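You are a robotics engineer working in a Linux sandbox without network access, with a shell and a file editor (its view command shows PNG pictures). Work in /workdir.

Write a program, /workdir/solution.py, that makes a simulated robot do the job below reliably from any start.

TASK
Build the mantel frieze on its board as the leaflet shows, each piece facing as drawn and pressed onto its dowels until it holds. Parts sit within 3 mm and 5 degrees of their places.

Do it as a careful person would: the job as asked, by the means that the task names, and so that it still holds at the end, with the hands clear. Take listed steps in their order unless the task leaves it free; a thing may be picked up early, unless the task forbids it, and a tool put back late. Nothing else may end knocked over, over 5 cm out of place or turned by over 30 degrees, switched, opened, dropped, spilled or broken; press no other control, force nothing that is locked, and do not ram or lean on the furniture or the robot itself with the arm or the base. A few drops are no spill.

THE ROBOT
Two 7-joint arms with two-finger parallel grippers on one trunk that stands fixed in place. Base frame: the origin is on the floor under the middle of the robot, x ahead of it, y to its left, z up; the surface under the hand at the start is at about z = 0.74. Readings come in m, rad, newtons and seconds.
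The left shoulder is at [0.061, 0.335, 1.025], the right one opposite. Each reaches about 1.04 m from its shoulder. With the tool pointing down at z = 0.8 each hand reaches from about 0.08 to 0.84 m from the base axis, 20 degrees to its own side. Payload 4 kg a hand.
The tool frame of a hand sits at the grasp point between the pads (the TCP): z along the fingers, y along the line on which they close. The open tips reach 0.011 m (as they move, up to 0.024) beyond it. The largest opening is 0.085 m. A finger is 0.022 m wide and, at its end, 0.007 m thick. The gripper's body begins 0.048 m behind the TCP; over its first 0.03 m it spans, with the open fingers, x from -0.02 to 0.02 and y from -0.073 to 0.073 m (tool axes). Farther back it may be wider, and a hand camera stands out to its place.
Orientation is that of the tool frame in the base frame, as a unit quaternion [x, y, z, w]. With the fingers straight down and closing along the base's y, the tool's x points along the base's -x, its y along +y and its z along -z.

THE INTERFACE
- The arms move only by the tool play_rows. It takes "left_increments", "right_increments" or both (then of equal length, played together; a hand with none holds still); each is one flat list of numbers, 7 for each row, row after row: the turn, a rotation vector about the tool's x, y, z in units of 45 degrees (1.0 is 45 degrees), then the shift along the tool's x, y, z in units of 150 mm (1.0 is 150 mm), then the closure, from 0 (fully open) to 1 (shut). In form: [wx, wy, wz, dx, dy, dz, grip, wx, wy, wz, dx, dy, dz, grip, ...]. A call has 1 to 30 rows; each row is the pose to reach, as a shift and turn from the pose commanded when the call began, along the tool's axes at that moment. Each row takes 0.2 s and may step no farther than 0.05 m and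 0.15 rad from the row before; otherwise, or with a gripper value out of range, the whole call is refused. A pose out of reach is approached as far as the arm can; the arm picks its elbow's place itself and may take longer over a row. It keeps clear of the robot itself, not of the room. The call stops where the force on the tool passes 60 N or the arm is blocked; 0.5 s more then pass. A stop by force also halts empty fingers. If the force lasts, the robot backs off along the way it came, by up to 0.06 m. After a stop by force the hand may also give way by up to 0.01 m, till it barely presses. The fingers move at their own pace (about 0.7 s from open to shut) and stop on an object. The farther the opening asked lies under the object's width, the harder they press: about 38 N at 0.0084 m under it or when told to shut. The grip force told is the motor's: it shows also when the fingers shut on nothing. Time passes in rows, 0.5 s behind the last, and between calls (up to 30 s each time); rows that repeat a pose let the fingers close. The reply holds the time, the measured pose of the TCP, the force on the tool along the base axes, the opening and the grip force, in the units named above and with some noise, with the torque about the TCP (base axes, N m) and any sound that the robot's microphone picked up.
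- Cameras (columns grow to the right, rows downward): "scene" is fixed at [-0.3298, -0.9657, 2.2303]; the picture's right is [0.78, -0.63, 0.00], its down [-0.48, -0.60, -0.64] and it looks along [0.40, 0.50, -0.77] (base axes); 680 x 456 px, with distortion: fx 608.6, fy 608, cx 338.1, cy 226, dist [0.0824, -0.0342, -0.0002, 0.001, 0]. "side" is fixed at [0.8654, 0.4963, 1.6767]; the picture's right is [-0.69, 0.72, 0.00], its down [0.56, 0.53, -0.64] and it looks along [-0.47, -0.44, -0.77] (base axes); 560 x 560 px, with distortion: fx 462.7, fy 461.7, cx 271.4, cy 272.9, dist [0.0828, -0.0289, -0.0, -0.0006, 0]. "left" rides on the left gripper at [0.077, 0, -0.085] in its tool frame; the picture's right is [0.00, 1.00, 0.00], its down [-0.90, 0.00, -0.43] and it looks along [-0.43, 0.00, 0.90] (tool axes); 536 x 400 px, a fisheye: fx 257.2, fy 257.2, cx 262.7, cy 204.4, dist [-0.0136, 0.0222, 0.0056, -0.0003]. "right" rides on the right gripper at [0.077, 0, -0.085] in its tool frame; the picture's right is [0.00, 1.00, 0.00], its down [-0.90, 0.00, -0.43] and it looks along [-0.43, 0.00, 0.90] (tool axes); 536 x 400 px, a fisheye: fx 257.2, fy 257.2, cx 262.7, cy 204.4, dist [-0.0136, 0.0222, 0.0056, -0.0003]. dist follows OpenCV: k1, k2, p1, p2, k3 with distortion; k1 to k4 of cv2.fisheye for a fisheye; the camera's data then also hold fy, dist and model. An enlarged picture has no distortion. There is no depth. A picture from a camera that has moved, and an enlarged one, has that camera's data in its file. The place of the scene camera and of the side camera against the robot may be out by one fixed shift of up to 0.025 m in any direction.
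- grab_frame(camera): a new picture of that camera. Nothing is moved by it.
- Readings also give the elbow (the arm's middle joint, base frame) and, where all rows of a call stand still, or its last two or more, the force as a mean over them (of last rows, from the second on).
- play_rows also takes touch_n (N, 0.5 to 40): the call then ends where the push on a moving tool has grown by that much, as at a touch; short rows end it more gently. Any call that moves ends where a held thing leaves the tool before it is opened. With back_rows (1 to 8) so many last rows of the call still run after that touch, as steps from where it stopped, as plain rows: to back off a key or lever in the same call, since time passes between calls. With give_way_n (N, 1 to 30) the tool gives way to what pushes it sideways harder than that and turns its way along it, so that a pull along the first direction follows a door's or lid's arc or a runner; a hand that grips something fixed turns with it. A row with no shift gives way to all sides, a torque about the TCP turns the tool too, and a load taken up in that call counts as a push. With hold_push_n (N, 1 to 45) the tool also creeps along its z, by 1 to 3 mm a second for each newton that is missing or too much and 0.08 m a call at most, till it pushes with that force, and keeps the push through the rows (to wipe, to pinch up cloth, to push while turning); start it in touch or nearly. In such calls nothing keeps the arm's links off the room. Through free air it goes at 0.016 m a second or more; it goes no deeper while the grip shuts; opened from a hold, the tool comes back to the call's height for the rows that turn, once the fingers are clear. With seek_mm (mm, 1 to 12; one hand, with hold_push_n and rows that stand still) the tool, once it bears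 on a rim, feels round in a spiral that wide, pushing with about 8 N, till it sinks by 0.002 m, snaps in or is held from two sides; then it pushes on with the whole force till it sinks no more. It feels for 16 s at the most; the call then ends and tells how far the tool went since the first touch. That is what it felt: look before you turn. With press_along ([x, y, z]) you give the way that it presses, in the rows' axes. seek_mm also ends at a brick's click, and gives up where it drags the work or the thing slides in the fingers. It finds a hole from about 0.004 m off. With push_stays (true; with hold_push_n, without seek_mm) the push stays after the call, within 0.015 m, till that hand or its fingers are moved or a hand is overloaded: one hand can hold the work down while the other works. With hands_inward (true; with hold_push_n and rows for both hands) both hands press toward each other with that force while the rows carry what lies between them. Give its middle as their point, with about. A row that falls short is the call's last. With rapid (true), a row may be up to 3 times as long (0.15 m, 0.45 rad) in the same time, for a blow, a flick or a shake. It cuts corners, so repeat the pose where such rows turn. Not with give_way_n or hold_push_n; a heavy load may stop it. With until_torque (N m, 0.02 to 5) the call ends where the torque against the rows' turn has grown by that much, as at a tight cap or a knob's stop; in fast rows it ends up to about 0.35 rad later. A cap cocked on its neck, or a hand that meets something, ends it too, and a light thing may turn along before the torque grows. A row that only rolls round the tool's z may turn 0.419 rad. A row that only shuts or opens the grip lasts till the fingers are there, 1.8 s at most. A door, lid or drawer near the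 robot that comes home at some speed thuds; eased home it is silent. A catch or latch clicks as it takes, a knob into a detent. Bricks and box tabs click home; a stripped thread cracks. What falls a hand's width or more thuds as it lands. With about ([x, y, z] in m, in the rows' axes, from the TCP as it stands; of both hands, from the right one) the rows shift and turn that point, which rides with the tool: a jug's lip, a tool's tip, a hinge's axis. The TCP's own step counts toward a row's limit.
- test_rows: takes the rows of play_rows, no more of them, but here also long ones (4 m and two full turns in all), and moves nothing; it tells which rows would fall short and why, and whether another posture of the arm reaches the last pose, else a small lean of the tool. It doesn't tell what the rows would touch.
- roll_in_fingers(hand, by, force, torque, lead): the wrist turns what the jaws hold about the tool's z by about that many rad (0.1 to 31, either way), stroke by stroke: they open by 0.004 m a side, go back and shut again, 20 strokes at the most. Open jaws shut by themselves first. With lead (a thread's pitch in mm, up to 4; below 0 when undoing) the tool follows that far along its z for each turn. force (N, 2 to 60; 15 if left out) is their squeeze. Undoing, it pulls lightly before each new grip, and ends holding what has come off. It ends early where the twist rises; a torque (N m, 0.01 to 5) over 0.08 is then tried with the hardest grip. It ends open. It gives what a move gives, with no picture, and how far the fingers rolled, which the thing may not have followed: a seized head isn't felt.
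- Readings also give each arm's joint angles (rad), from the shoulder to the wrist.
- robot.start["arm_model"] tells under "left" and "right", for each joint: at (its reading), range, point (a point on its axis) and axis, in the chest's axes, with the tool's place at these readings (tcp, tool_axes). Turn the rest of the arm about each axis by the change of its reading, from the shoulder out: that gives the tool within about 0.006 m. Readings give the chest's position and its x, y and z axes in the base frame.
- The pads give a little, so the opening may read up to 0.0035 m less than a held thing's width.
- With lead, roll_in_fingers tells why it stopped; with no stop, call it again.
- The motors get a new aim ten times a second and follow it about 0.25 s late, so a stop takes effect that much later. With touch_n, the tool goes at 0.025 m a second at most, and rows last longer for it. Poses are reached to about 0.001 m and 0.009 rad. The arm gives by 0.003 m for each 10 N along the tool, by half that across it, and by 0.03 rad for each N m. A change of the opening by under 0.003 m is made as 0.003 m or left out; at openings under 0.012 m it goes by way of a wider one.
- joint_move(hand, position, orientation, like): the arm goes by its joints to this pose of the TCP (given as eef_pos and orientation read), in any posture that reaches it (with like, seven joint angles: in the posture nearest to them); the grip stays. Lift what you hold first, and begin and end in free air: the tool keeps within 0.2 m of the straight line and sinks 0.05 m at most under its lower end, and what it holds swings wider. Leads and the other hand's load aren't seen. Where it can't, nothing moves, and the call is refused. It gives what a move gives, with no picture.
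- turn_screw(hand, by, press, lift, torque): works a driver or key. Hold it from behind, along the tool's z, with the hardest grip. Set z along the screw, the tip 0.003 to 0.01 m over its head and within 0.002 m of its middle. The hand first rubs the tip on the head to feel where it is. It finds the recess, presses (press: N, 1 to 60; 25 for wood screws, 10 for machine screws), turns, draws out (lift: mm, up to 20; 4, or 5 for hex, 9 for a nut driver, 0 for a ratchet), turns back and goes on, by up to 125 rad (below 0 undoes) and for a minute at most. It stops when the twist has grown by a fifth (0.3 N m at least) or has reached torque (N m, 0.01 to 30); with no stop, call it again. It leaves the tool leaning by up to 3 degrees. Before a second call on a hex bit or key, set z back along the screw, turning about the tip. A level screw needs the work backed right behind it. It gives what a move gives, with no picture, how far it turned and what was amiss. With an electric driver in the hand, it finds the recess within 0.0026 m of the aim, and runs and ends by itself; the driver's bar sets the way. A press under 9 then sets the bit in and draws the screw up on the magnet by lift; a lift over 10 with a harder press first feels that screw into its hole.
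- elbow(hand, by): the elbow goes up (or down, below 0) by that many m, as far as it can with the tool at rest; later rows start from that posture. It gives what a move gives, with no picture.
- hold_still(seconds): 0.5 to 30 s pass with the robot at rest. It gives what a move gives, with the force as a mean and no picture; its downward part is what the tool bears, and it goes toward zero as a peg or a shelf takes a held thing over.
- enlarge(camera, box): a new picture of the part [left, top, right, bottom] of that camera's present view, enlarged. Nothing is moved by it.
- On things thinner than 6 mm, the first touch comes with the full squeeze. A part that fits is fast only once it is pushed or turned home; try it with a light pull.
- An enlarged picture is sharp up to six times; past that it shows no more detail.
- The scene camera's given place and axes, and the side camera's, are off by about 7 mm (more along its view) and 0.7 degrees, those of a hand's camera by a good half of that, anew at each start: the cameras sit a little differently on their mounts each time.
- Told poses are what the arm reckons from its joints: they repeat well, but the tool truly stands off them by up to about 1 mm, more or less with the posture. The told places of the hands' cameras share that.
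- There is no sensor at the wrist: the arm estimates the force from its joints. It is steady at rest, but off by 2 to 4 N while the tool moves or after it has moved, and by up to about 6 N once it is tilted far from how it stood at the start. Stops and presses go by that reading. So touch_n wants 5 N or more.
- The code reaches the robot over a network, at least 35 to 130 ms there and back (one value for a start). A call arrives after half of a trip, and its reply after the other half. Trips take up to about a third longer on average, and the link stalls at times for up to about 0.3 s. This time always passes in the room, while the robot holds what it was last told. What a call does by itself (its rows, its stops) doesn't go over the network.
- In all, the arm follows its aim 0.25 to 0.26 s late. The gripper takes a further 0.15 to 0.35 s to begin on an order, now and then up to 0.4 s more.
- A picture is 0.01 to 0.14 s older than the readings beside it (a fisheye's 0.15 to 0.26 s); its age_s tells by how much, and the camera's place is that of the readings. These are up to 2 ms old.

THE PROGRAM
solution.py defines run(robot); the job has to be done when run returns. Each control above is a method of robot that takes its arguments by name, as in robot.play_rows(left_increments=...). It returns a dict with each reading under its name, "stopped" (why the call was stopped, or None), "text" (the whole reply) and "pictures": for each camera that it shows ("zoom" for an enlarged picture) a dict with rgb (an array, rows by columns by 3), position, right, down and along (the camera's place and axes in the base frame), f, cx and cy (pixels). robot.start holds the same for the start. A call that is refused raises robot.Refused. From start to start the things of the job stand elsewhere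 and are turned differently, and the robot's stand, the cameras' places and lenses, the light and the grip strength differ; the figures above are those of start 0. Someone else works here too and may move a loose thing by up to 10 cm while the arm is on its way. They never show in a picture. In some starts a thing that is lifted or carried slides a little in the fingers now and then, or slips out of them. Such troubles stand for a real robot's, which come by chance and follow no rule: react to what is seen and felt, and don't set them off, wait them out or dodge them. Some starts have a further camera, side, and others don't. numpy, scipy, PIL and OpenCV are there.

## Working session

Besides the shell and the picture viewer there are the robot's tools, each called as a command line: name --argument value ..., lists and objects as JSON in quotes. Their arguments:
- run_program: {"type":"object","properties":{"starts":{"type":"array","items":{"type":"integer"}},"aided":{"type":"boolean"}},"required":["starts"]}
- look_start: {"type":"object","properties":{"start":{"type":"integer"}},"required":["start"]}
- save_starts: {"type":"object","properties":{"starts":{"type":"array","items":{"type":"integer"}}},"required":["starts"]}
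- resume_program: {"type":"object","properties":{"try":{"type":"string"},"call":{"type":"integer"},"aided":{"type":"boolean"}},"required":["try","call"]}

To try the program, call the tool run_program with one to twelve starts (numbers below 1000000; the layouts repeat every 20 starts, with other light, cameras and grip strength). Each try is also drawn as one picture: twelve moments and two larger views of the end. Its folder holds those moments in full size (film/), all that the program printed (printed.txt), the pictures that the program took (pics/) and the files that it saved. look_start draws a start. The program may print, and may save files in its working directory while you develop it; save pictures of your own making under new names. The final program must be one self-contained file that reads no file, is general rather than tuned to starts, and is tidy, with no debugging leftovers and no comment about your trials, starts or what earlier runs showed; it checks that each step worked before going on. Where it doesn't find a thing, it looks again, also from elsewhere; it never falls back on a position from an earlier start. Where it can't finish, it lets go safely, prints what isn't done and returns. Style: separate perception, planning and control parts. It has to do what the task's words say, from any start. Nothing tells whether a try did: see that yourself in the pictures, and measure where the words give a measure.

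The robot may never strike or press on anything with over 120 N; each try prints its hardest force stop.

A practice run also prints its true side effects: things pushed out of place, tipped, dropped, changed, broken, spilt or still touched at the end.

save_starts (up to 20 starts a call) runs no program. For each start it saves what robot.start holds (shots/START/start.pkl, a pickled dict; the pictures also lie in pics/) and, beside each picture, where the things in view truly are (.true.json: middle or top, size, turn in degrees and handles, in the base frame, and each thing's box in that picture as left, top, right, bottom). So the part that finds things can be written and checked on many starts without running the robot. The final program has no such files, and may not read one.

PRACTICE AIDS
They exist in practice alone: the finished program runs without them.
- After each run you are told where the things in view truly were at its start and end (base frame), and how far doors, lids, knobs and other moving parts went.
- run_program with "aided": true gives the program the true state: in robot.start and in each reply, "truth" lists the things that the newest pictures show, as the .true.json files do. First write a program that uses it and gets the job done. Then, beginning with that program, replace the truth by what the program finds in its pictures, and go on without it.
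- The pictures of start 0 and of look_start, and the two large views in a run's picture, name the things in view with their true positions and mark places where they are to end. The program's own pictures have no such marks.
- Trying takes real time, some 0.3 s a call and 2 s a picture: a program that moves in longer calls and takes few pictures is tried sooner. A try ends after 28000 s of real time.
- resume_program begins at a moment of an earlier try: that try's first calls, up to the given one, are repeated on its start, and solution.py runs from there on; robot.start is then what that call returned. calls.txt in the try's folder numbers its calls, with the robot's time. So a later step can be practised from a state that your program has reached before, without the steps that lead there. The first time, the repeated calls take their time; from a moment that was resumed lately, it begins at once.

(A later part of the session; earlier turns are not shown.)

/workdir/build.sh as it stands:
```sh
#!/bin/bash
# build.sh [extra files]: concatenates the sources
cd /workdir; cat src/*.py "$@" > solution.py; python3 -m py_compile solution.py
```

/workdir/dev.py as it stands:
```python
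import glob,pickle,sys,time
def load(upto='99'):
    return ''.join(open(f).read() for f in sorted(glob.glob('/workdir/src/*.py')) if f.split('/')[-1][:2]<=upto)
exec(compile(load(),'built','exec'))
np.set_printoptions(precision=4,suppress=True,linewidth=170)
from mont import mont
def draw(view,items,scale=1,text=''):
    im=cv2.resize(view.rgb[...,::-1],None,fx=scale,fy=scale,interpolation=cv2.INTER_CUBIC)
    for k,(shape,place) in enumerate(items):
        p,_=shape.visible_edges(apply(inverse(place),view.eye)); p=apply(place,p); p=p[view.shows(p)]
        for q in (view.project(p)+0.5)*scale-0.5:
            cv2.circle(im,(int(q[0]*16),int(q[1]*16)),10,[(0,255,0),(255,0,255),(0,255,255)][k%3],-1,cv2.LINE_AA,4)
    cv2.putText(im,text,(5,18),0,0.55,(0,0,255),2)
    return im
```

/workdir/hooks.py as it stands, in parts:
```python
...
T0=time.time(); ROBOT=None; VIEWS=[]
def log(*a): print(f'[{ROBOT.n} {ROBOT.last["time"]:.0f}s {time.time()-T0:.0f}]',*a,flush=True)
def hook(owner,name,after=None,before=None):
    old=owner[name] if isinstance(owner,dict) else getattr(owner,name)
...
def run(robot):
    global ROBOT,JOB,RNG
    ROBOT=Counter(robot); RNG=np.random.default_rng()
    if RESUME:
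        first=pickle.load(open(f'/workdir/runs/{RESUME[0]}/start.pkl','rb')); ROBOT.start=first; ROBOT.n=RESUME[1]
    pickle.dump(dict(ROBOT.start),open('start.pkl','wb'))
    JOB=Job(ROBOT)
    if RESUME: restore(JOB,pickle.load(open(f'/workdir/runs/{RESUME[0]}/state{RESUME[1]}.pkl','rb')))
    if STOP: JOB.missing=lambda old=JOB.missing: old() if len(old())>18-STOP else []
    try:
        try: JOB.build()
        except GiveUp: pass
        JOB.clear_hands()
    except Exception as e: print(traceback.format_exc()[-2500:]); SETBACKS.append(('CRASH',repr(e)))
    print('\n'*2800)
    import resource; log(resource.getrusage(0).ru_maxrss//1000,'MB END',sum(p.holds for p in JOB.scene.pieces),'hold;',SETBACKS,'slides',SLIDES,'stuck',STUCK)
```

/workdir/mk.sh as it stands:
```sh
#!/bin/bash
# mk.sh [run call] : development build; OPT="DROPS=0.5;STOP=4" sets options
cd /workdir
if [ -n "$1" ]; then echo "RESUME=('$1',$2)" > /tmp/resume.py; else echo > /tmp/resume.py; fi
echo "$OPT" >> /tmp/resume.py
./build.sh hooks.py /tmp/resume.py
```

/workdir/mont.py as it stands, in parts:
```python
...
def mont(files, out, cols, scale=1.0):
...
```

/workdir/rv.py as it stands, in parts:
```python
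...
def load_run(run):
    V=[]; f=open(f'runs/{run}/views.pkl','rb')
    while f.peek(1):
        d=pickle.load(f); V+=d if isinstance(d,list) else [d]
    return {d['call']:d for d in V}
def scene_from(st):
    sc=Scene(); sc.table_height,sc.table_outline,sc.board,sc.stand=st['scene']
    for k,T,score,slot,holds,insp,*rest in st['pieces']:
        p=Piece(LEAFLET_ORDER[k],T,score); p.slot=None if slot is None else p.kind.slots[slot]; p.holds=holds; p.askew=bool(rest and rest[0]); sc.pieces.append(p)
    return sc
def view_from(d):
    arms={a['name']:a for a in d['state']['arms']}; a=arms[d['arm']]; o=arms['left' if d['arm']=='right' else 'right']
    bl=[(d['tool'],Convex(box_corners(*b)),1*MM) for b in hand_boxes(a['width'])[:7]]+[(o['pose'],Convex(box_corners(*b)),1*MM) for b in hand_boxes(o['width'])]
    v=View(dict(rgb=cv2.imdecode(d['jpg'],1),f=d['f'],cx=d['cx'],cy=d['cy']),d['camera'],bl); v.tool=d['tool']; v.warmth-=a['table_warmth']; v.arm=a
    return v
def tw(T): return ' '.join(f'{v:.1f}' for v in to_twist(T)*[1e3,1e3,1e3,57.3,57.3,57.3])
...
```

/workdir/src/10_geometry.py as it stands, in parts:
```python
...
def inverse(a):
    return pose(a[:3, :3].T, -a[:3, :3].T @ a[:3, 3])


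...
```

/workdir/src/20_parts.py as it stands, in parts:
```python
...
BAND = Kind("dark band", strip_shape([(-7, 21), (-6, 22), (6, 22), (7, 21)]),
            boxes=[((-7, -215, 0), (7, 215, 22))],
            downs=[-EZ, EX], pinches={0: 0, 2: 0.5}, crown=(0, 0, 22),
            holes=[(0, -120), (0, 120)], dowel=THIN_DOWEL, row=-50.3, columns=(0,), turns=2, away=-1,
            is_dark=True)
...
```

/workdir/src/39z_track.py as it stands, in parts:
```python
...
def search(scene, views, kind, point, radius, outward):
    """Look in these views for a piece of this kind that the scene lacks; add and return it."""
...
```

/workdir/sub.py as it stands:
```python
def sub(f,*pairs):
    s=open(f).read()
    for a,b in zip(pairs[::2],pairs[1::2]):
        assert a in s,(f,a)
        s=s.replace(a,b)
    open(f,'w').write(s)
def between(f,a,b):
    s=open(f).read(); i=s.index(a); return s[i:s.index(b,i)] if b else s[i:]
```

```bash
cd /workdir; cat > ed1.py <<'EOF'
from sub import *
sub('hooks.py','''def log(*a): print(f'[{ROBOT.n} {ROBOT.last["time"]:.0f}s {time.time()-T0:.0f}]',*a,flush=True)''','''def log(*a):
    with open('log.txt','a') as f: print(f'[{ROBOT.n} {ROBOT.last["time"]:.0f}s {time.time()-T0:.0f}]',*a,file=f)''',"    print('\\n'*2800)\n","","import resource; log(resource.getrusage(0).ru_maxrss//1000,'MB END',","print(f'{time.time()-T0:.0f}s END',")
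EOF
python3 ed1.py; cat > seg.sh <<'EOF'
#!/bin/bash
# seg.sh run from to
f=/workdir/runs/$1/log.txt; [ -f $f ] || f=/workdir/runs/$1/printed.txt
grep -v '^ *$' $f | awk -F'[][ ]' -v a=$2 -v b=$3 '$2>=a && $2<=b' | cut -c1-${4:-230}
EOF
./mk.sh; grep -h profile runs/027*/printed.txt | cut -c1-100
```

```text
[276 552s 278] profile dark0(0.307,0.012,-177) 0.88 share 0.99
[441 844s 434] profile roun0(0.363,-0.000,-0) 0.51 share 1.00
[704 1360s 667] profile corn0(0.424,0.063,-1) 1.66 share 1.00
[269 524s 273] profile dark0(0.332,-0.019,-180) 0.77 share 1.00
[431 812s 423] profile roun0(0.366,-0.000,-0) 0.50 share 1.00
[438 832s 432] profile corn0(0.406,0.020,1) 1.55 share 1.00
[460 880s 452] profile roun0(0.367,-0.000,-0) 0.58 share 1.00
[727 1369s 702] profile corn0(0.512,0.349,60) 1.52 share 1.00
[269 527s 272] profile roun0(0.465,0.102,-2) 0.44 share 1.00
[277 551s 281] profile dark0(0.423,0.104,-1) 0.77 share 1.00
[456 850s 448] profile roun0(0.465,0.102,-2) 0.49 share 1.00
[722 1363s 685] profile corn0(0.519,0.094,1) 1.49 share 1.00
[272 559s 280] profile dark0(0.361,0.075,-179) 0.79 share 1.00
[435 852s 436] profile roun0(0.410,0.080,-1) 0.51 share 1.00
[690 1335s 662] profile corn0(0.466,0.101,-2) 1.71 share 1.00
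```

run_program --starts '[30,31,34,36]'

```text
start 30: the program ran to its end; ended at 1498 s after 812 calls; force stops 0; side effects: none; picture: runs/028_start30/film.png
truly, at the start (base frame, m): grooved block middle [0.798, 0.355, 0.748], turned 97.0 degrees; grooved block middle [0.462, 0.475, 0.748], turned -83.0 degrees; grooved block middle [0.601, 0.29, 0.748], turned -65.0 degrees; grooved block middle [0.735, 0.253, 0.748], turned 56.0 degrees; round rosette middle [0.473, 0.255, 0.747], turned -31.0 degrees; round rosette middle [0.495, 0.367, 0.747], turned 47.0 degrees; round rosette middle [0.65, 0.458, 0.747], turned -85.0 degrees; dark flat band middle [0.41, -0.04, 0.751], turned -88.0 degrees; toothed strip middle [0.835, -0.316, 0.748], turned 95.0 degrees; toothed strip middle [0.663, -0.459, 0.748], turned 174.0 degrees; toothed strip middle [0.439, -0.363, 0.748], turned 88.0 degrees; toothed strip middle [0.501, -0.455, 0.748], turned 127.0 degrees; rounded moulding middle [0.456, -0.103, 0.753], turned -91.0 degrees; tall block middle [0.668, -0.385, 0.747], turned -3.0 degrees; tall block middle [0.516, -0.322, 0.747], turned -44.0 degrees; tall block middle [0.58, -0.411, 0.747], turned 133.0 degrees
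truly, at the end (base frame, m): grooved block middle [0.652, -0.111, 0.767], turned -90.0 degrees; grooved block middle [0.652, -0.231, 0.767], turned -90.0 degrees; grooved block middle [0.652, 0.129, 0.767], turned -90.0 degrees; grooved block middle [0.652, 0.009, 0.767], turned -90.0 degrees; round rosette middle [0.652, -0.051, 0.765], turned 31.0 degrees; round rosette middle [0.652, 0.069, 0.765], turned 79.0 degrees; round rosette middle [0.652, -0.171, 0.765], turned -24.0 degrees; dark flat band middle [0.609, -0.051, 0.769], turned -90.0 degrees; toothed strip middle [0.59, 0.129, 0.766], turned -90.0 degrees; toothed strip middle [0.59, -0.111, 0.766], turned -90.0 degrees; toothed strip middle [0.59, 0.009, 0.766], turned -90.0 degrees; toothed strip middle [0.59, -0.231, 0.766], turned -90.0 degrees; rounded moulding middle [0.696, -0.051, 0.771], turned -90.0 degrees; tall block middle [0.711, 0.009, 0.775], turned 90.0 degrees; tall block middle [0.711, -0.231, 0.775], turned -90.0 degrees; tall block middle [0.711, -0.111, 0.775], turned 90.0 degrees
795s END 18 hold; ['4324041', (87, 'grooved block is not where it was'), (745, 'redo -0')] slides [] stuck [189, 742]

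start 31: the program ran to its end; ended at 1442 s after 751 calls; force stops 0; side effects: none; picture: runs/028_start31/film.png
truly, at the start (base frame, m): grooved block middle [0.394, 0.506, 0.748], turned 54.0 degrees; grooved block middle [0.491, 0.285, 0.748], turned 118.0 degrees; grooved block middle [0.843, 0.28, 0.748], turned -3.0 degrees; grooved block middle [0.728, 0.441, 0.748], turned -179.0 degrees; round rosette middle [0.532, 0.465, 0.747], turned -150.0 degrees; round rosette middle [0.47, 0.365, 0.747], turned 88.0 degrees; round rosette middle [0.377, 0.335, 0.747], turned 80.0 degrees; dark flat band middle [0.386, 0.024, 0.751], turned 90.0 degrees; toothed strip middle [0.649, -0.371, 0.748], turned 86.0 degrees; toothed strip middle [0.61, -0.294, 0.748], turned 140.0 degrees; toothed strip middle [0.549, -0.375, 0.748], turned 133.0 degrees; toothed strip middle [0.722, -0.369, 0.748], turned -118.0 degrees; rounded moulding middle [0.416, 0.0, 0.753], turned -90.0 degrees; tall block middle [0.706, -0.262, 0.747], turned 42.0 degrees; tall block middle [0.836, -0.325, 0.747], turned 24.0 degrees; tall block middle [0.423, -0.516, 0.747], turned 89.0 degrees
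truly, at the end (base frame, m): grooved block middle [0.602, 0.059, 0.767], turned -90.0 degrees; grooved block middle [0.602, 0.179, 0.767], turned -90.0 degrees; grooved block middle [0.602, -0.181, 0.767], turned -90.0 degrees; grooved block middle [0.602, -0.061, 0.767], turned -90.0 degrees; round rosette middle [0.602, 0.119, 0.765], turned -122.0 degrees; round rosette middle [0.602, -0.001, 0.765], turned 85.0 degrees; round rosette middle [0.602, -0.121, 0.765], turned 144.0 degrees; dark flat band middle [0.559, -0.001, 0.769], turned 90.0 degrees; toothed strip middle [0.54, -0.061, 0.766], turned -90.0 degrees; toothed strip middle [0.54, 0.059, 0.766], turned -90.0 degrees; toothed strip middle [0.54, -0.181, 0.766], turned -90.0 degrees; toothed strip middle [0.54, 0.179, 0.766], turned -90.0 degrees; rounded moulding middle [0.646, -0.001, 0.771], turned -90.0 degrees; tall block middle [0.661, -0.061, 0.775], turned 90.0 degrees; tall block middle [0.661, 0.179, 0.775], turned 90.0 degrees; tall block middle [0.661, 0.059, 0.775], turned -90.0 degrees
701s END 18 hold; ['4324041', (353, 'toothed strip slipped out')] slides [128, 524] stuck [547]

start 34: the program ran to its end; ended at 1570 s after 891 calls; force stops 0; side effects: none; picture: runs/028_start34/film.png
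truly, at the start (base frame, m): grooved block middle [0.438, 0.385, 0.748], turned 138.0 degrees; grooved block middle [0.559, 0.31, 0.748], turned 55.0 degrees; grooved block middle [0.659, 0.352, 0.748], turned 177.0 degrees; grooved block middle [0.823, 0.257, 0.748], turned 116.0 degrees; round rosette middle [0.376, 0.502, 0.747], turned -74.0 degrees; round rosette middle [0.467, 0.257, 0.747], turned 161.0 degrees; round rosette middle [0.495, 0.491, 0.747], turned 42.0 degrees; dark flat band middle [0.366, 0.008, 0.751], turned -92.0 degrees; toothed strip middle [0.516, -0.332, 0.748], turned -13.0 degrees; toothed strip middle [0.541, -0.394, 0.748], turned -89.0 degrees; toothed strip middle [0.614, -0.291, 0.748], turned 104.0 degrees; toothed strip middle [0.656, -0.459, 0.748], turned -162.0 degrees; rounded moulding middle [0.407, -0.008, 0.753], turned -90.0 degrees; tall block middle [0.366, -0.409, 0.747], turned 21.0 degrees; tall block middle [0.826, -0.277, 0.747], turned -10.0 degrees; tall block middle [0.702, -0.322, 0.747], turned -78.0 degrees
truly, at the end (base frame, m): grooved block middle [0.602, -0.18, 0.767], turned -90.0 degrees; grooved block middle [0.601, 0.18, 0.767], turned -90.0 degrees; grooved block middle [0.601, 0.06, 0.767], turned -90.0 degrees; grooved block middle [0.602, -0.06, 0.767], turned -90.0 degrees; round rosette middle [0.601, 0.0, 0.765], turned -73.0 degrees; round rosette middle [0.602, -0.12, 0.765], turned -166.0 degrees; round rosette middle [0.601, 0.12, 0.765], turned 73.0 degrees; dark flat band middle [0.559, 0.0, 0.769], turned -90.0 degrees; toothed strip middle [0.54, -0.06, 0.766], turned -90.0 degrees; toothed strip middle [0.54, -0.18, 0.766], turned -90.0 degrees; toothed strip middle [0.54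, 0.06, 0.766], turned -90.0 degrees; toothed strip middle [0.539, 0.18, 0.766], turned -90.0 degrees; rounded moulding middle [0.645, 0.0, 0.771], turned -90.0 degrees; tall block middle [0.661, -0.18, 0.775], turned -90.0 degrees; tall block middle [0.826, -0.277, 0.747], turned -10.0 degrees; tall block middle [0.661, 0.06, 0.775], turned 90.0 degrees
838s END 16 hold; ['4324041', (88, 'grooved block is not where it was'), (193, 'redo 1'), (260, 'redo 1'), (325, 'redo -1'), (340, 'redo -1'), (352, 'redo -1'), (364, 'redo -0'), (364, 'dark band does not go onto its dowels'), (737, 'there is no way to bring tall block to its place'), (745, 'there is no way to bring tall block to its place'), (753, 'there is no way to bring tall block to its place'), (761, 'there is no way to bring tall block to its place'), (769, 'there is no way to bring tall block to its place'), (777, 'there is no way to bring tall block to its place'), (785, 'there is no way to bring tall block to its place'), (793, 'there is no way to bring tall block to its place'), (801, 'there is no way to bring tall block to its place'), (809, 'there is no way to bring tall block to its place'), (817, 'there is no way to bring tall block to its place'), (825, 'there is no way to bring tall block to its place'), (833, 'there is no way to bring tall block to its place'), (841, 'there is no way to bring tall block to its place'), (849, 'there is no way to bring tall block to its place'), (857, 'there is no way to bring tall block to its place'), (865, 'there is no way to bring tall block to its place'), (873, 'there is no way to bring tall block to its place'), (881, 'there is no way to bring tall block to its place'), (889, 'there is no way to bring tall block to its place'), (889, 'GIVEUP', 'there is no way to bring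 tall block to its place')] slides [401] stuck [190, 257, 282, 320, 335, 347, 359, 504, 577, 732]

start 36: the program ran to its end; ended at 1371 s after 736 calls; force stops 0; side effects: none; picture: runs/028_start36/film.png
truly, at the start (base frame, m): grooved block middle [0.535, 0.411, 0.748], turned -34.0 degrees; grooved block middle [0.811, 0.474, 0.748], turned 82.0 degrees; grooved block middle [0.574, 0.606, 0.748], turned 56.0 degrees; grooved block middle [0.701, 0.501, 0.748], turned 19.0 degrees; round rosette middle [0.364, 0.487, 0.747], turned 141.0 degrees; round rosette middle [0.53, 0.5, 0.747], turned -112.0 degrees; round rosette middle [0.463, 0.624, 0.747], turned -37.0 degrees; dark flat band middle [0.377, 0.108, 0.751], turned -92.0 degrees; toothed strip middle [0.47, -0.207, 0.748], turned 101.0 degrees; toothed strip middle [0.38, -0.193, 0.748], turned -148.0 degrees; toothed strip middle [0.566, -0.199, 0.748], turned 167.0 degrees; toothed strip middle [0.507, -0.281, 0.748], turned -50.0 degrees; rounded moulding middle [0.416, 0.1, 0.753], turned -90.0 degrees; tall block middle [0.388, -0.336, 0.747], turned -175.0 degrees; tall block middle [0.607, -0.346, 0.747], turned 158.0 degrees; tall block middle [0.746, -0.163, 0.747], turned 58.0 degrees
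truly, at the end (base frame, m): grooved block middle [0.602, 0.28, 0.767], turned -90.0 degrees; grooved block middle [0.602, 0.04, 0.767], turned -90.0 degrees; grooved block middle [0.602, -0.08, 0.767], turned -90.0 degrees; grooved block middle [0.602, 0.16, 0.767], turned -90.0 degrees; round rosette middle [0.602, -0.02, 0.765], turned 166.0 degrees; round rosette middle [0.602, 0.1, 0.765], turned -105.0 degrees; round rosette middle [0.602, 0.22, 0.765], turned -14.0 degrees; dark flat band middle [0.559, 0.1, 0.769], turned -90.0 degrees; toothed strip middle [0.54, 0.16, 0.766], turned -90.0 degrees; toothed strip middle [0.54, 0.28, 0.766], turned -90.0 degrees; toothed strip middle [0.54, -0.08, 0.766], turned -90.0 degrees; toothed strip middle [0.54, 0.04, 0.766], turned -90.0 degrees; rounded moulding middle [0.645, 0.1, 0.771], turned -90.0 degrees; tall block middle [0.661, 0.04, 0.775], turned 90.0 degrees; tall block middle [0.661, 0.16, 0.775], turned 90.0 degrees; tall block middle [0.661, 0.28, 0.775], turned 90.0 degrees
686s END 18 hold; ['4314141'] slides [] stuck [328, 460, 687]
```

```bash
cd /workdir; ./seg.sh 028_start34 0 60 200 | grep mount; ./seg.sh 028_start34 300 410 250; ./seg.sh 028_start34 725 746; python3 rv.py 028_start34 "[737,745]" 1
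```

```text
[39 114s 43] mount -0.7 -1.7 2.5 -0.3 -0.3 0.2 board 609.1 0.2 757.2 0.0 -0.0 -0.0 rms 0.37 [17, 17, 16, 24, 20]
[53 148s 57] mount 1.2 3.2 2.3 0.1 -0.1 0.1 board 610.4 0.3 757.6 -0.0 -0.3 0.1 rms 0.91 [17, 16, 16, 23, 20]
[301 579s 286]   picked w14.1 [ 0.4 -0.6 -2.2]
[306 590s 293]   held 0.63 slide 2.4 0.9 1.3 2.8 1.5 0.2 | at -1.5 2.1 30.3 1.6 2.8 -0.3 |  B -0.1 -0.2 0.8 -0.0 -0.0 -0.0 B 1.0 0.2 -0.0 0.1 0.1 0.0
[310 594s 296]   held 0.62 slide 0.9 0.1 -0.4 0.6 0.4 -0.1 | at -2.9 1.0 11.1 0.3 0.5 -0.2 |  B -0.1 -0.2 0.4 0.0 -0.0 -0.1 B 0.7 0.2 0.3 -0.0 -0.0 -0.0
[313 595s 298]   held 0.61 slide -0.6 0.1 0.0 0.2 -0.1 0.0 | at 0.5 -0.8 10.8 0.1 0.1 0.2 |  B -0.4 0.0 0.6 0.0 -0.0 0.0 B 0.7 0.2 0.3 -0.1 0.0 -0.0
[316 597s 301]   held 0.60 slide 0.5 -0.0 0.3 0.2 -0.0 -0.1 | at 0.4 -0.3 10.7 -0.0 0.4 -0.2 |  B -0.4 -0.0 0.6 0.0 -0.0 0.0 B 0.7 0.2 0.3 -0.0 0.0 -0.0
[317 599s 301]    ! stopped in row 4 (left hand): touch None
[320 604s 304]   slide STUCK  800.4:-4,2,13 800.4:-3,2,9 800.3:-3,2,9
[322 604s 306]   held 0.61 slide -0.9 0.1 -0.5 0.0 2.1 0.0 | at -0.2 0.5 6.8 2.1 -0.0 -0.2 |  B -0.1 -0.2 0.7 0.1 -0.0 0.0 B 0.8 0.2 0.3 -0.0 -0.0 -0.0
[325 606s 308]   held 0.61 slide 0.4 0.0 -0.0 0.0 0.3 -0.1 | at -0.9 1.8 12.0 2.6 -0.0 -0.0 |  B 0.0 -0.1 0.4 0.0 -0.0 -0.0 B 0.8 0.1 0.3 -0.0 0.0 -0.0
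[325 606s 308]   board rise -1.1
[328 608s 311]   held 0.64 slide 0.3 0.0 0.2 0.4 -0.3 -0.1 | at 0.7 0.4 11.0 0.0 0.1 0.3 |  B -0.2 -0.1 0.6 0.0 -0.0 -0.0 B 0.8 0.2 0.3 -0.0 0.0 -0.0
[331 610s 313]   held 0.64 slide -0.0 -0.0 -0.3 -0.1 0.5 -0.1 | at -0.2 -0.2 11.0 0.4 -0.1 0.1 |  B -0.1 -0.1 0.9 0.0 -0.0 -0.0 B 0.8 0.2 0.3 -0.1 0.0 -0.0
[335 617s 317]   slide STUCK  800.3:-4,1,13 800.3:-3,1,11 800.3:-4,2,12
[337 617s 319]   held 0.58 slide -1.2 -0.1 0.3 0.1 2.1 -0.0 | at -0.0 -0.2 6.7 2.2 0.0 -0.1 |  B -0.1 0.2 1.0 0.1 -0.0 0.1 B 0.9 0.1 0.3 -0.1 0.0 -0.0
[340 619s 321]   held 0.60 slide -0.1 0.0 0.2 0.2 -0.0 -0.1 | at 0.0 0.3 11.1 2.1 0.1 -0.1 |  B -0.2 0.0 0.8 0.0 -0.0 0.0 B 0.9 0.1 0.4 -0.0 0.0 -0.0
[340 619s 321]   board rise -0.9
[343 621s 324]   held 0.63 slide 0.5 0.0 -0.3 0.1 -0.2 -0.0 | at 0.2 0.5 11.3 0.2 0.0 -0.0 |  B -0.1 -0.1 1.1 0.0 -0.0 0.0 B 0.9 0.2 0.4 -0.1 0.0 -0.0
[347 628s 327]   slide STUCK  800.4:-2,1,11 800.4:-1,0,10 800.4:-1,0,9
[349 628s 329]   held 0.59 slide -1.3 -0.0 0.3 0.2 2.2 0.1 | at -0.0 0.3 6.5 2.2 0.2 -0.1 |  B 0.1 -0.1 0.9 0.1 -0.0 0.1 B 0.9 0.1 0.3 -0.0 0.0 -0.0
[352 630s 331]   held 0.60 slide -1.4 0.0 -0.4 -0.0 0.0 -0.1 | at -0.7 -0.6 11.4 2.2 0.1 0.0 |  B -0.0 -0.1 1.0 0.0 -0.0 0.0 B 0.8 0.1 0.4 -0.1 -0.0 -0.0
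[352 630s 331]   board rise -0.5
[355 632s 334]   held 0.62 slide 0.4 -0.0 0.2 0.2 -0.2 -0.1 | at 0.1 0.0 11.4 -0.1 -0.0 -0.1 |  B -0.0 0.1 0.8 0.0 -0.0 0.1 B 0.8 0.1 0.4 -0.0 -0.0 -0.1
[356 634s 335]    ! stopped in row 4 (left hand): touch None
[359 639s 338]   slide STUCK  800.5:-4,2,13 800.5:-2,0,8 800.5:-3,1,9
[361 639s 339]   held 0.60 slide -0.3 -0.0 0.3 0.0 2.0 0.1 | at 0.2 0.6 6.6 2.0 -0.1 -0.1 |  B 0.2 -0.0 0.9 0.1 -0.0 0.1 B 1.0 0.1 0.3 -0.0 0.0 -0.0
[364 641s 342]   held 0.61 slide 0.2 0.0 -0.1 0.1 -0.1 -0.1 | at -0.2 1.3 11.9 1.9 -0.0 -0.1 |  B 0.1 -0.1 0.9 -0.0 -0.0 0.1 B 0.9 0.1 0.4 -0.1 0.0 -0.0
[364 641s 342]   board rise -0.5
[364 641s 342] SETBACK the dark band does not go onto its dowels
[370 658s 350]    ! stopped in row 10 (left hand): touch None
[370 658s 350]   release 
[375 666s 354] refresh [0, 0, 2, 4, 0, 4, 1] dark0(0.474,0.374,-30) 0.74
[375 666s 354] == checkpoint dark band
[377 669s 357] refresh [0, 0, 2, 4, 0, 4, 1] dark0(0.474,0.374,-30) 0.82
[381 684s 361] profile dark0(0.474,0.374,-30) 0.82 share 0.99
[381 684s 361] MOVE dark band left w14 tilt 0/0 to [0.56  0.    0.759] slot q [ 0.899  0.803 -0.246]
[385 696s 365] track True 0.66 -1.0 0.0 0.4 0.0 -0.0 0.0
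[389 702s 367]   picked w14.1 [ 0.8 -1.2 -2.2]
[394 713s 374]   held 0.61 slide 2.5 1.0 1.2 2.9 2.0 0.1 | at -2.6 4.1 30.6 1.6 2.6 -0.3 |  B 0.1 -0.2 0.8 -0.0 -0.0 0.0 B 0.8 -0.0 -0.0 0.0 0.1 0.0
[398 717s 377]   held 0.62 slide 1.0 0.2 -0.2 0.7 0.8 -0.0 | at -2.9 2.0 11.4 0.9 0.6 0.4 |  B 0.3 -0.1 0.2 0.0 -0.0 -0.1 B 0.7 -0.1 0.2 -0.0 -0.0 0.0
[401 719s 379]   held 0.59 slide -4.6 -1.0 -1.9 -2.0 -1.9 0.3 | at 0.7 -6.3 12.4 -1.4 -2.2 -0.6 |  B -0.1 -0.2 0.4 0.0 -0.0 -0.0 B 0.6 -0.2 0.3 -0.1 0.0 -0.0
[404 721s 381]   held 0.58 slide -0.3 -0.1 -0.4 -0.3 0.1 0.1 | at 1.0 0.1 9.8 -0.5 -0.6 -0.3 |  B -0.3 -0.2 0.8 0.0 -0.0 0.0 B 0.5 -0.1 0.4 -0.1 0.0 -0.1
[407 722s 383]   held 0.60 slide -0.1 -0.1 0.7 -0.0 -0.4 0.0 | at -0.1 0.0 9.3 -0.4 -0.1 -0.3 |  B -0.3 -0.3 0.6 0.0 -0.0 0.1 B 0.5 -0.1 0.3 -0.1 -0.0 -0.0
[409 725s 384]   slide   794.0:2,-1,2
[726 1276s 664]   held 0.94 slide -0.2 0.0 -0.6 0.1 0.1 -0.2 | at 2.4 -0.9 48.6 -0.1 0.3 0.2 |  B 0.5 0.1 0.3 0.0 0.2 -0.0
[729 1279s 667]   held 0.86 slide 0.1 -0.0 0.0 0.0 0.2 0.0 | at 2.2 -0.6 10.7 0.3 0.4 0.1 |  B 0.6 -0.0 -0.2 -0.0 0.2 0.0
[732 1284s 670]    ! None snap
[732 1284s 670]   slide STUCK  787.8:-3,-1,10 781.7:2,3,2
[732 1284s 670]   release 
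[734 1287s 671] == checkpoint tall block
[737 1294s 674] refresh [0, 0, 0, 0, 0, 1, 1] tall1(0.826,-0.277,-100) 0.12
[737 1294s 674] HANDOVER tall1(0.826,-0.277,-100) 0.12 None
[737 1294s 674] SETBACK there is no way to bring the tall block to its place
[743 1304s 680] refresh [0, 0, 0, 0, 0, 1, 1] tall1(0.826,-0.277,-100) 0.15
[743 1304s 680] SEARCH [739, 741, 743] 5 (0.826, -0.277, 0.739) (0.0, 1.0, 0.0) -> None
[743 1304s 680] == checkpoint tall block
[745 1308s 683] refresh [0, 0, 0, 0, 0, 1, 1] tall1(0.826,-0.277,-100) 0.12
[745 1308s 683] HANDOVER tall1(0.826,-0.277,-100) 0.12 None
[745 1308s 683] SETBACK there is no way to bring the tall block to its place
```

View /workdir/v/a.png

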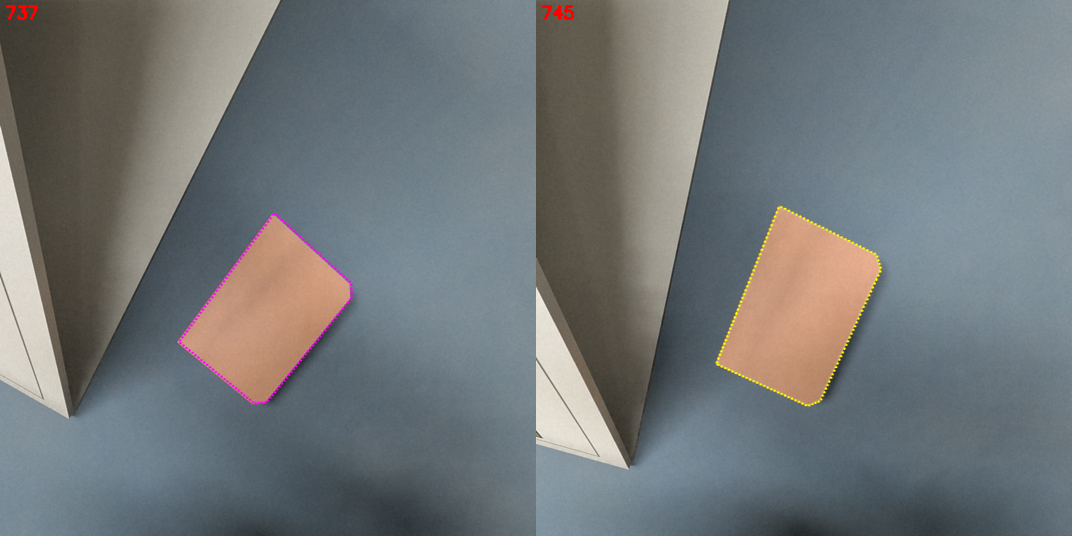

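```bash
cd /workdir; cat > t31.py <<'EOF'
from rv import *
R=load_run('028_start34'); calls=sorted(R); ims=[]
for c in (315,316):
    d=R[c]; v=view_from(d); nxt=R[[k for k in calls if k>316][0]]; st=nxt['state']; sc=scene_from(st)
    a=[a for a in st['arms'] if a['name']=='left'][0]; P=R[315]['tool']@inverse(a['hold'])
    ims+= [draw(v,[],1.6),draw(v,[(BAND.shape,P)],1.6)]
    print(tw(a['hold']))
mont(ims,'v/a.png',2,1)
EOF
python3 t31.py
```

```text
-1.2 -3.1 35.8 124.4 124.7 1.4
-1.2 -3.1 35.8 124.4 124.7 1.4
```

View /workdir/v/a.png

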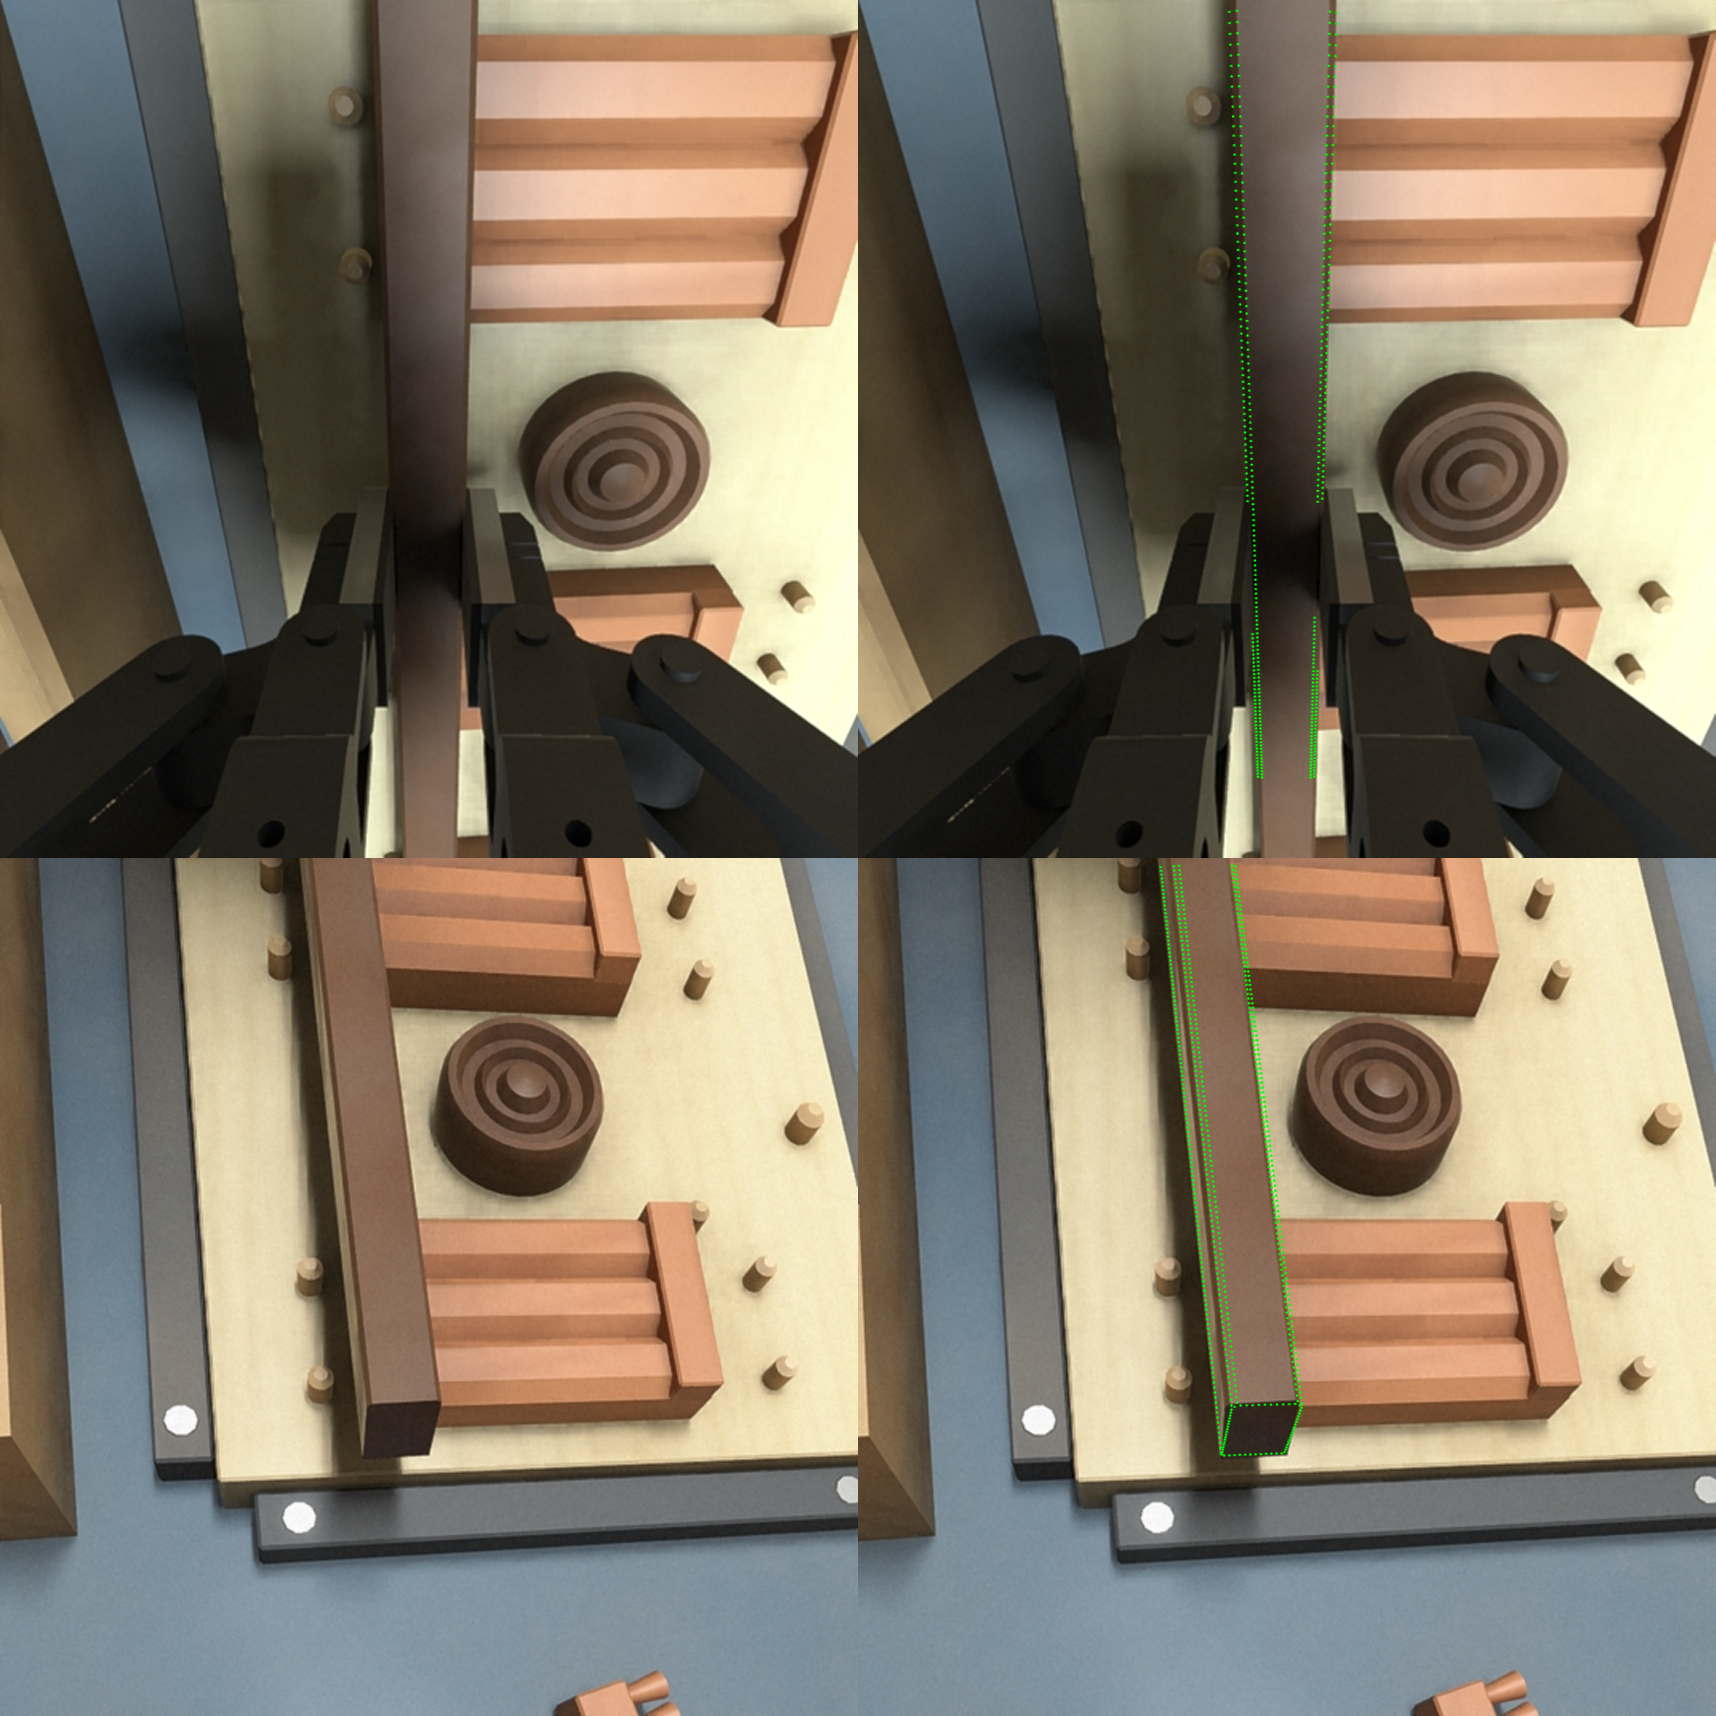

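```bash
cd /workdir; cat > t32.py <<'EOF'
import glob,re,numpy as np,os,collections
np.set_printoptions(precision=1,suppress=True,linewidth=170)
D=collections.defaultdict(list)
for d in sorted(glob.glob('runs/02[3678]_*')):
    f=d+'/log.txt' if os.path.exists(d+'/log.txt') else d+'/printed.txt'
    cur=None
    for l in open(f):
        m=re.search(r'MOVE (\w+) \w* ?(left|right) w(\d+)',l)
        if m: key=(m[1],int(m[3])); cur=dict(key=key,s=[],stuck=False,run=d[5:],call=l.split()[0],slot='slot' in l); D[key].append(cur)
        if 'ASIDE' in l or 'HANDOVER' in l: cur=None
        m=re.search(r'held (\S+) slide (.*?) \|',l)
        if m and cur is not None and not cur.get('done'): cur['s'].append(np.array(m[2].split(),float)); cur['sup']=float(m[1])
        if '  slide ' in l and 'held' not in l and cur is not None and not cur.get('done'): cur['done']=True; cur['stuck']='STUCK' in l
for k,L in sorted(D.items()):
    L=[c for c in L if c['s'] and c['slot']]
    if not L: continue
    A=np.array([np.sum(c['s'],0) for c in L]); st=np.array([c['stuck'] for c in L])
    print(k,len(L),'stuck',st.sum(),'sup',np.percentile([c['sup'] for c in L],[5,50]).round(2).tolist(),'y,rx,rz: rms',np.sqrt((A[:,[1,3,5]]**2).mean(0)),'max',np.abs(A[:,[1,3,5]]).max(0),'rms|stuck',np.sqrt((A[st][:,[1,3,5]]**2).mean(0)) if st.any() else '')
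    if k[0] in('dark','rounded','cornice'): print('    rx',A[:,3],'\n    st',st*1)
EOF
python3 t32.py
```

```text
('cornice', 30) 13 stuck 0 sup [0.62, 0.71] y,rx,rz: rms [0.2 0.4 0.2] max [0.3 0.7 0.5] rms|stuck 
    rx [ 0.4 -0.6  0.7  0.6  0.5 -0.3  0.2 -0.6 -0.1 -0.1 -0.2  0.1  0.6] 
    st [0 0 0 0 0 0 0 0 0 0 0 0 0]
('dark', 14) 15 stuck 2 sup [0.6, 0.76] y,rx,rz: rms [0.3 1.1 0.2] max [1.1 3.8 0.5] rms|stuck [0.8 2.7 0.1]
    rx [ 0.  -0.2  0.   0.1  0.7 -0.1 -0.3 -0.1  0.6 -0.1  0.  -0.2  3.8  1.3  0.1] 
    st [0 0 0 0 0 0 0 0 1 0 0 0 1 0 0]
('grooved', 48) 57 stuck 2 sup [0.63, 0.7] y,rx,rz: rms [0.2 0.2 0.1] max [0.5 0.4 0.3] rms|stuck [0.3 0.2 0.1]
('grooved', 70) 3 stuck 1 sup [0.65, 0.72] y,rx,rz: rms [0.1 0.2 0.2] max [0.1 0.3 0.3] rms|stuck [0.1 0.  0.1]
('rosette', 42) 45 stuck 10 sup [0.54, 0.6] y,rx,rz: rms [0.2 0.3 0.1] max [0.5 0.6 0.2] rms|stuck [0.2 0.3 0.1]
('rounded', 16) 14 stuck 5 sup [0.77, 0.84] y,rx,rz: rms [0.2 0.6 0.2] max [0.5 1.4 0.5] rms|stuck [0.3 0.7 0.3]
    rx [ 0.4 -1.4  0.1  0.5  0.6  0.1  0.2 -0.1  0.8 -0.5  0.1 -0.3  0.1  0.7] 
    st [0 1 0 1 0 0 0 1 0 0 0 0 1 1]
('tall', 48) 56 stuck 14 sup [0.82, 0.89] y,rx,rz: rms [0.1 0.3 0.2] max [0.4 1.5 0.5] rms|stuck [0.1 0.2 0.2]
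('toothed', 48) 56 stuck 10 sup [0.7, 0.78] y,rx,rz: rms [0.1 0.2 0.2] max [0.2 0.6 0.4] rms|stuck [0.1 0.1 0.2]
```

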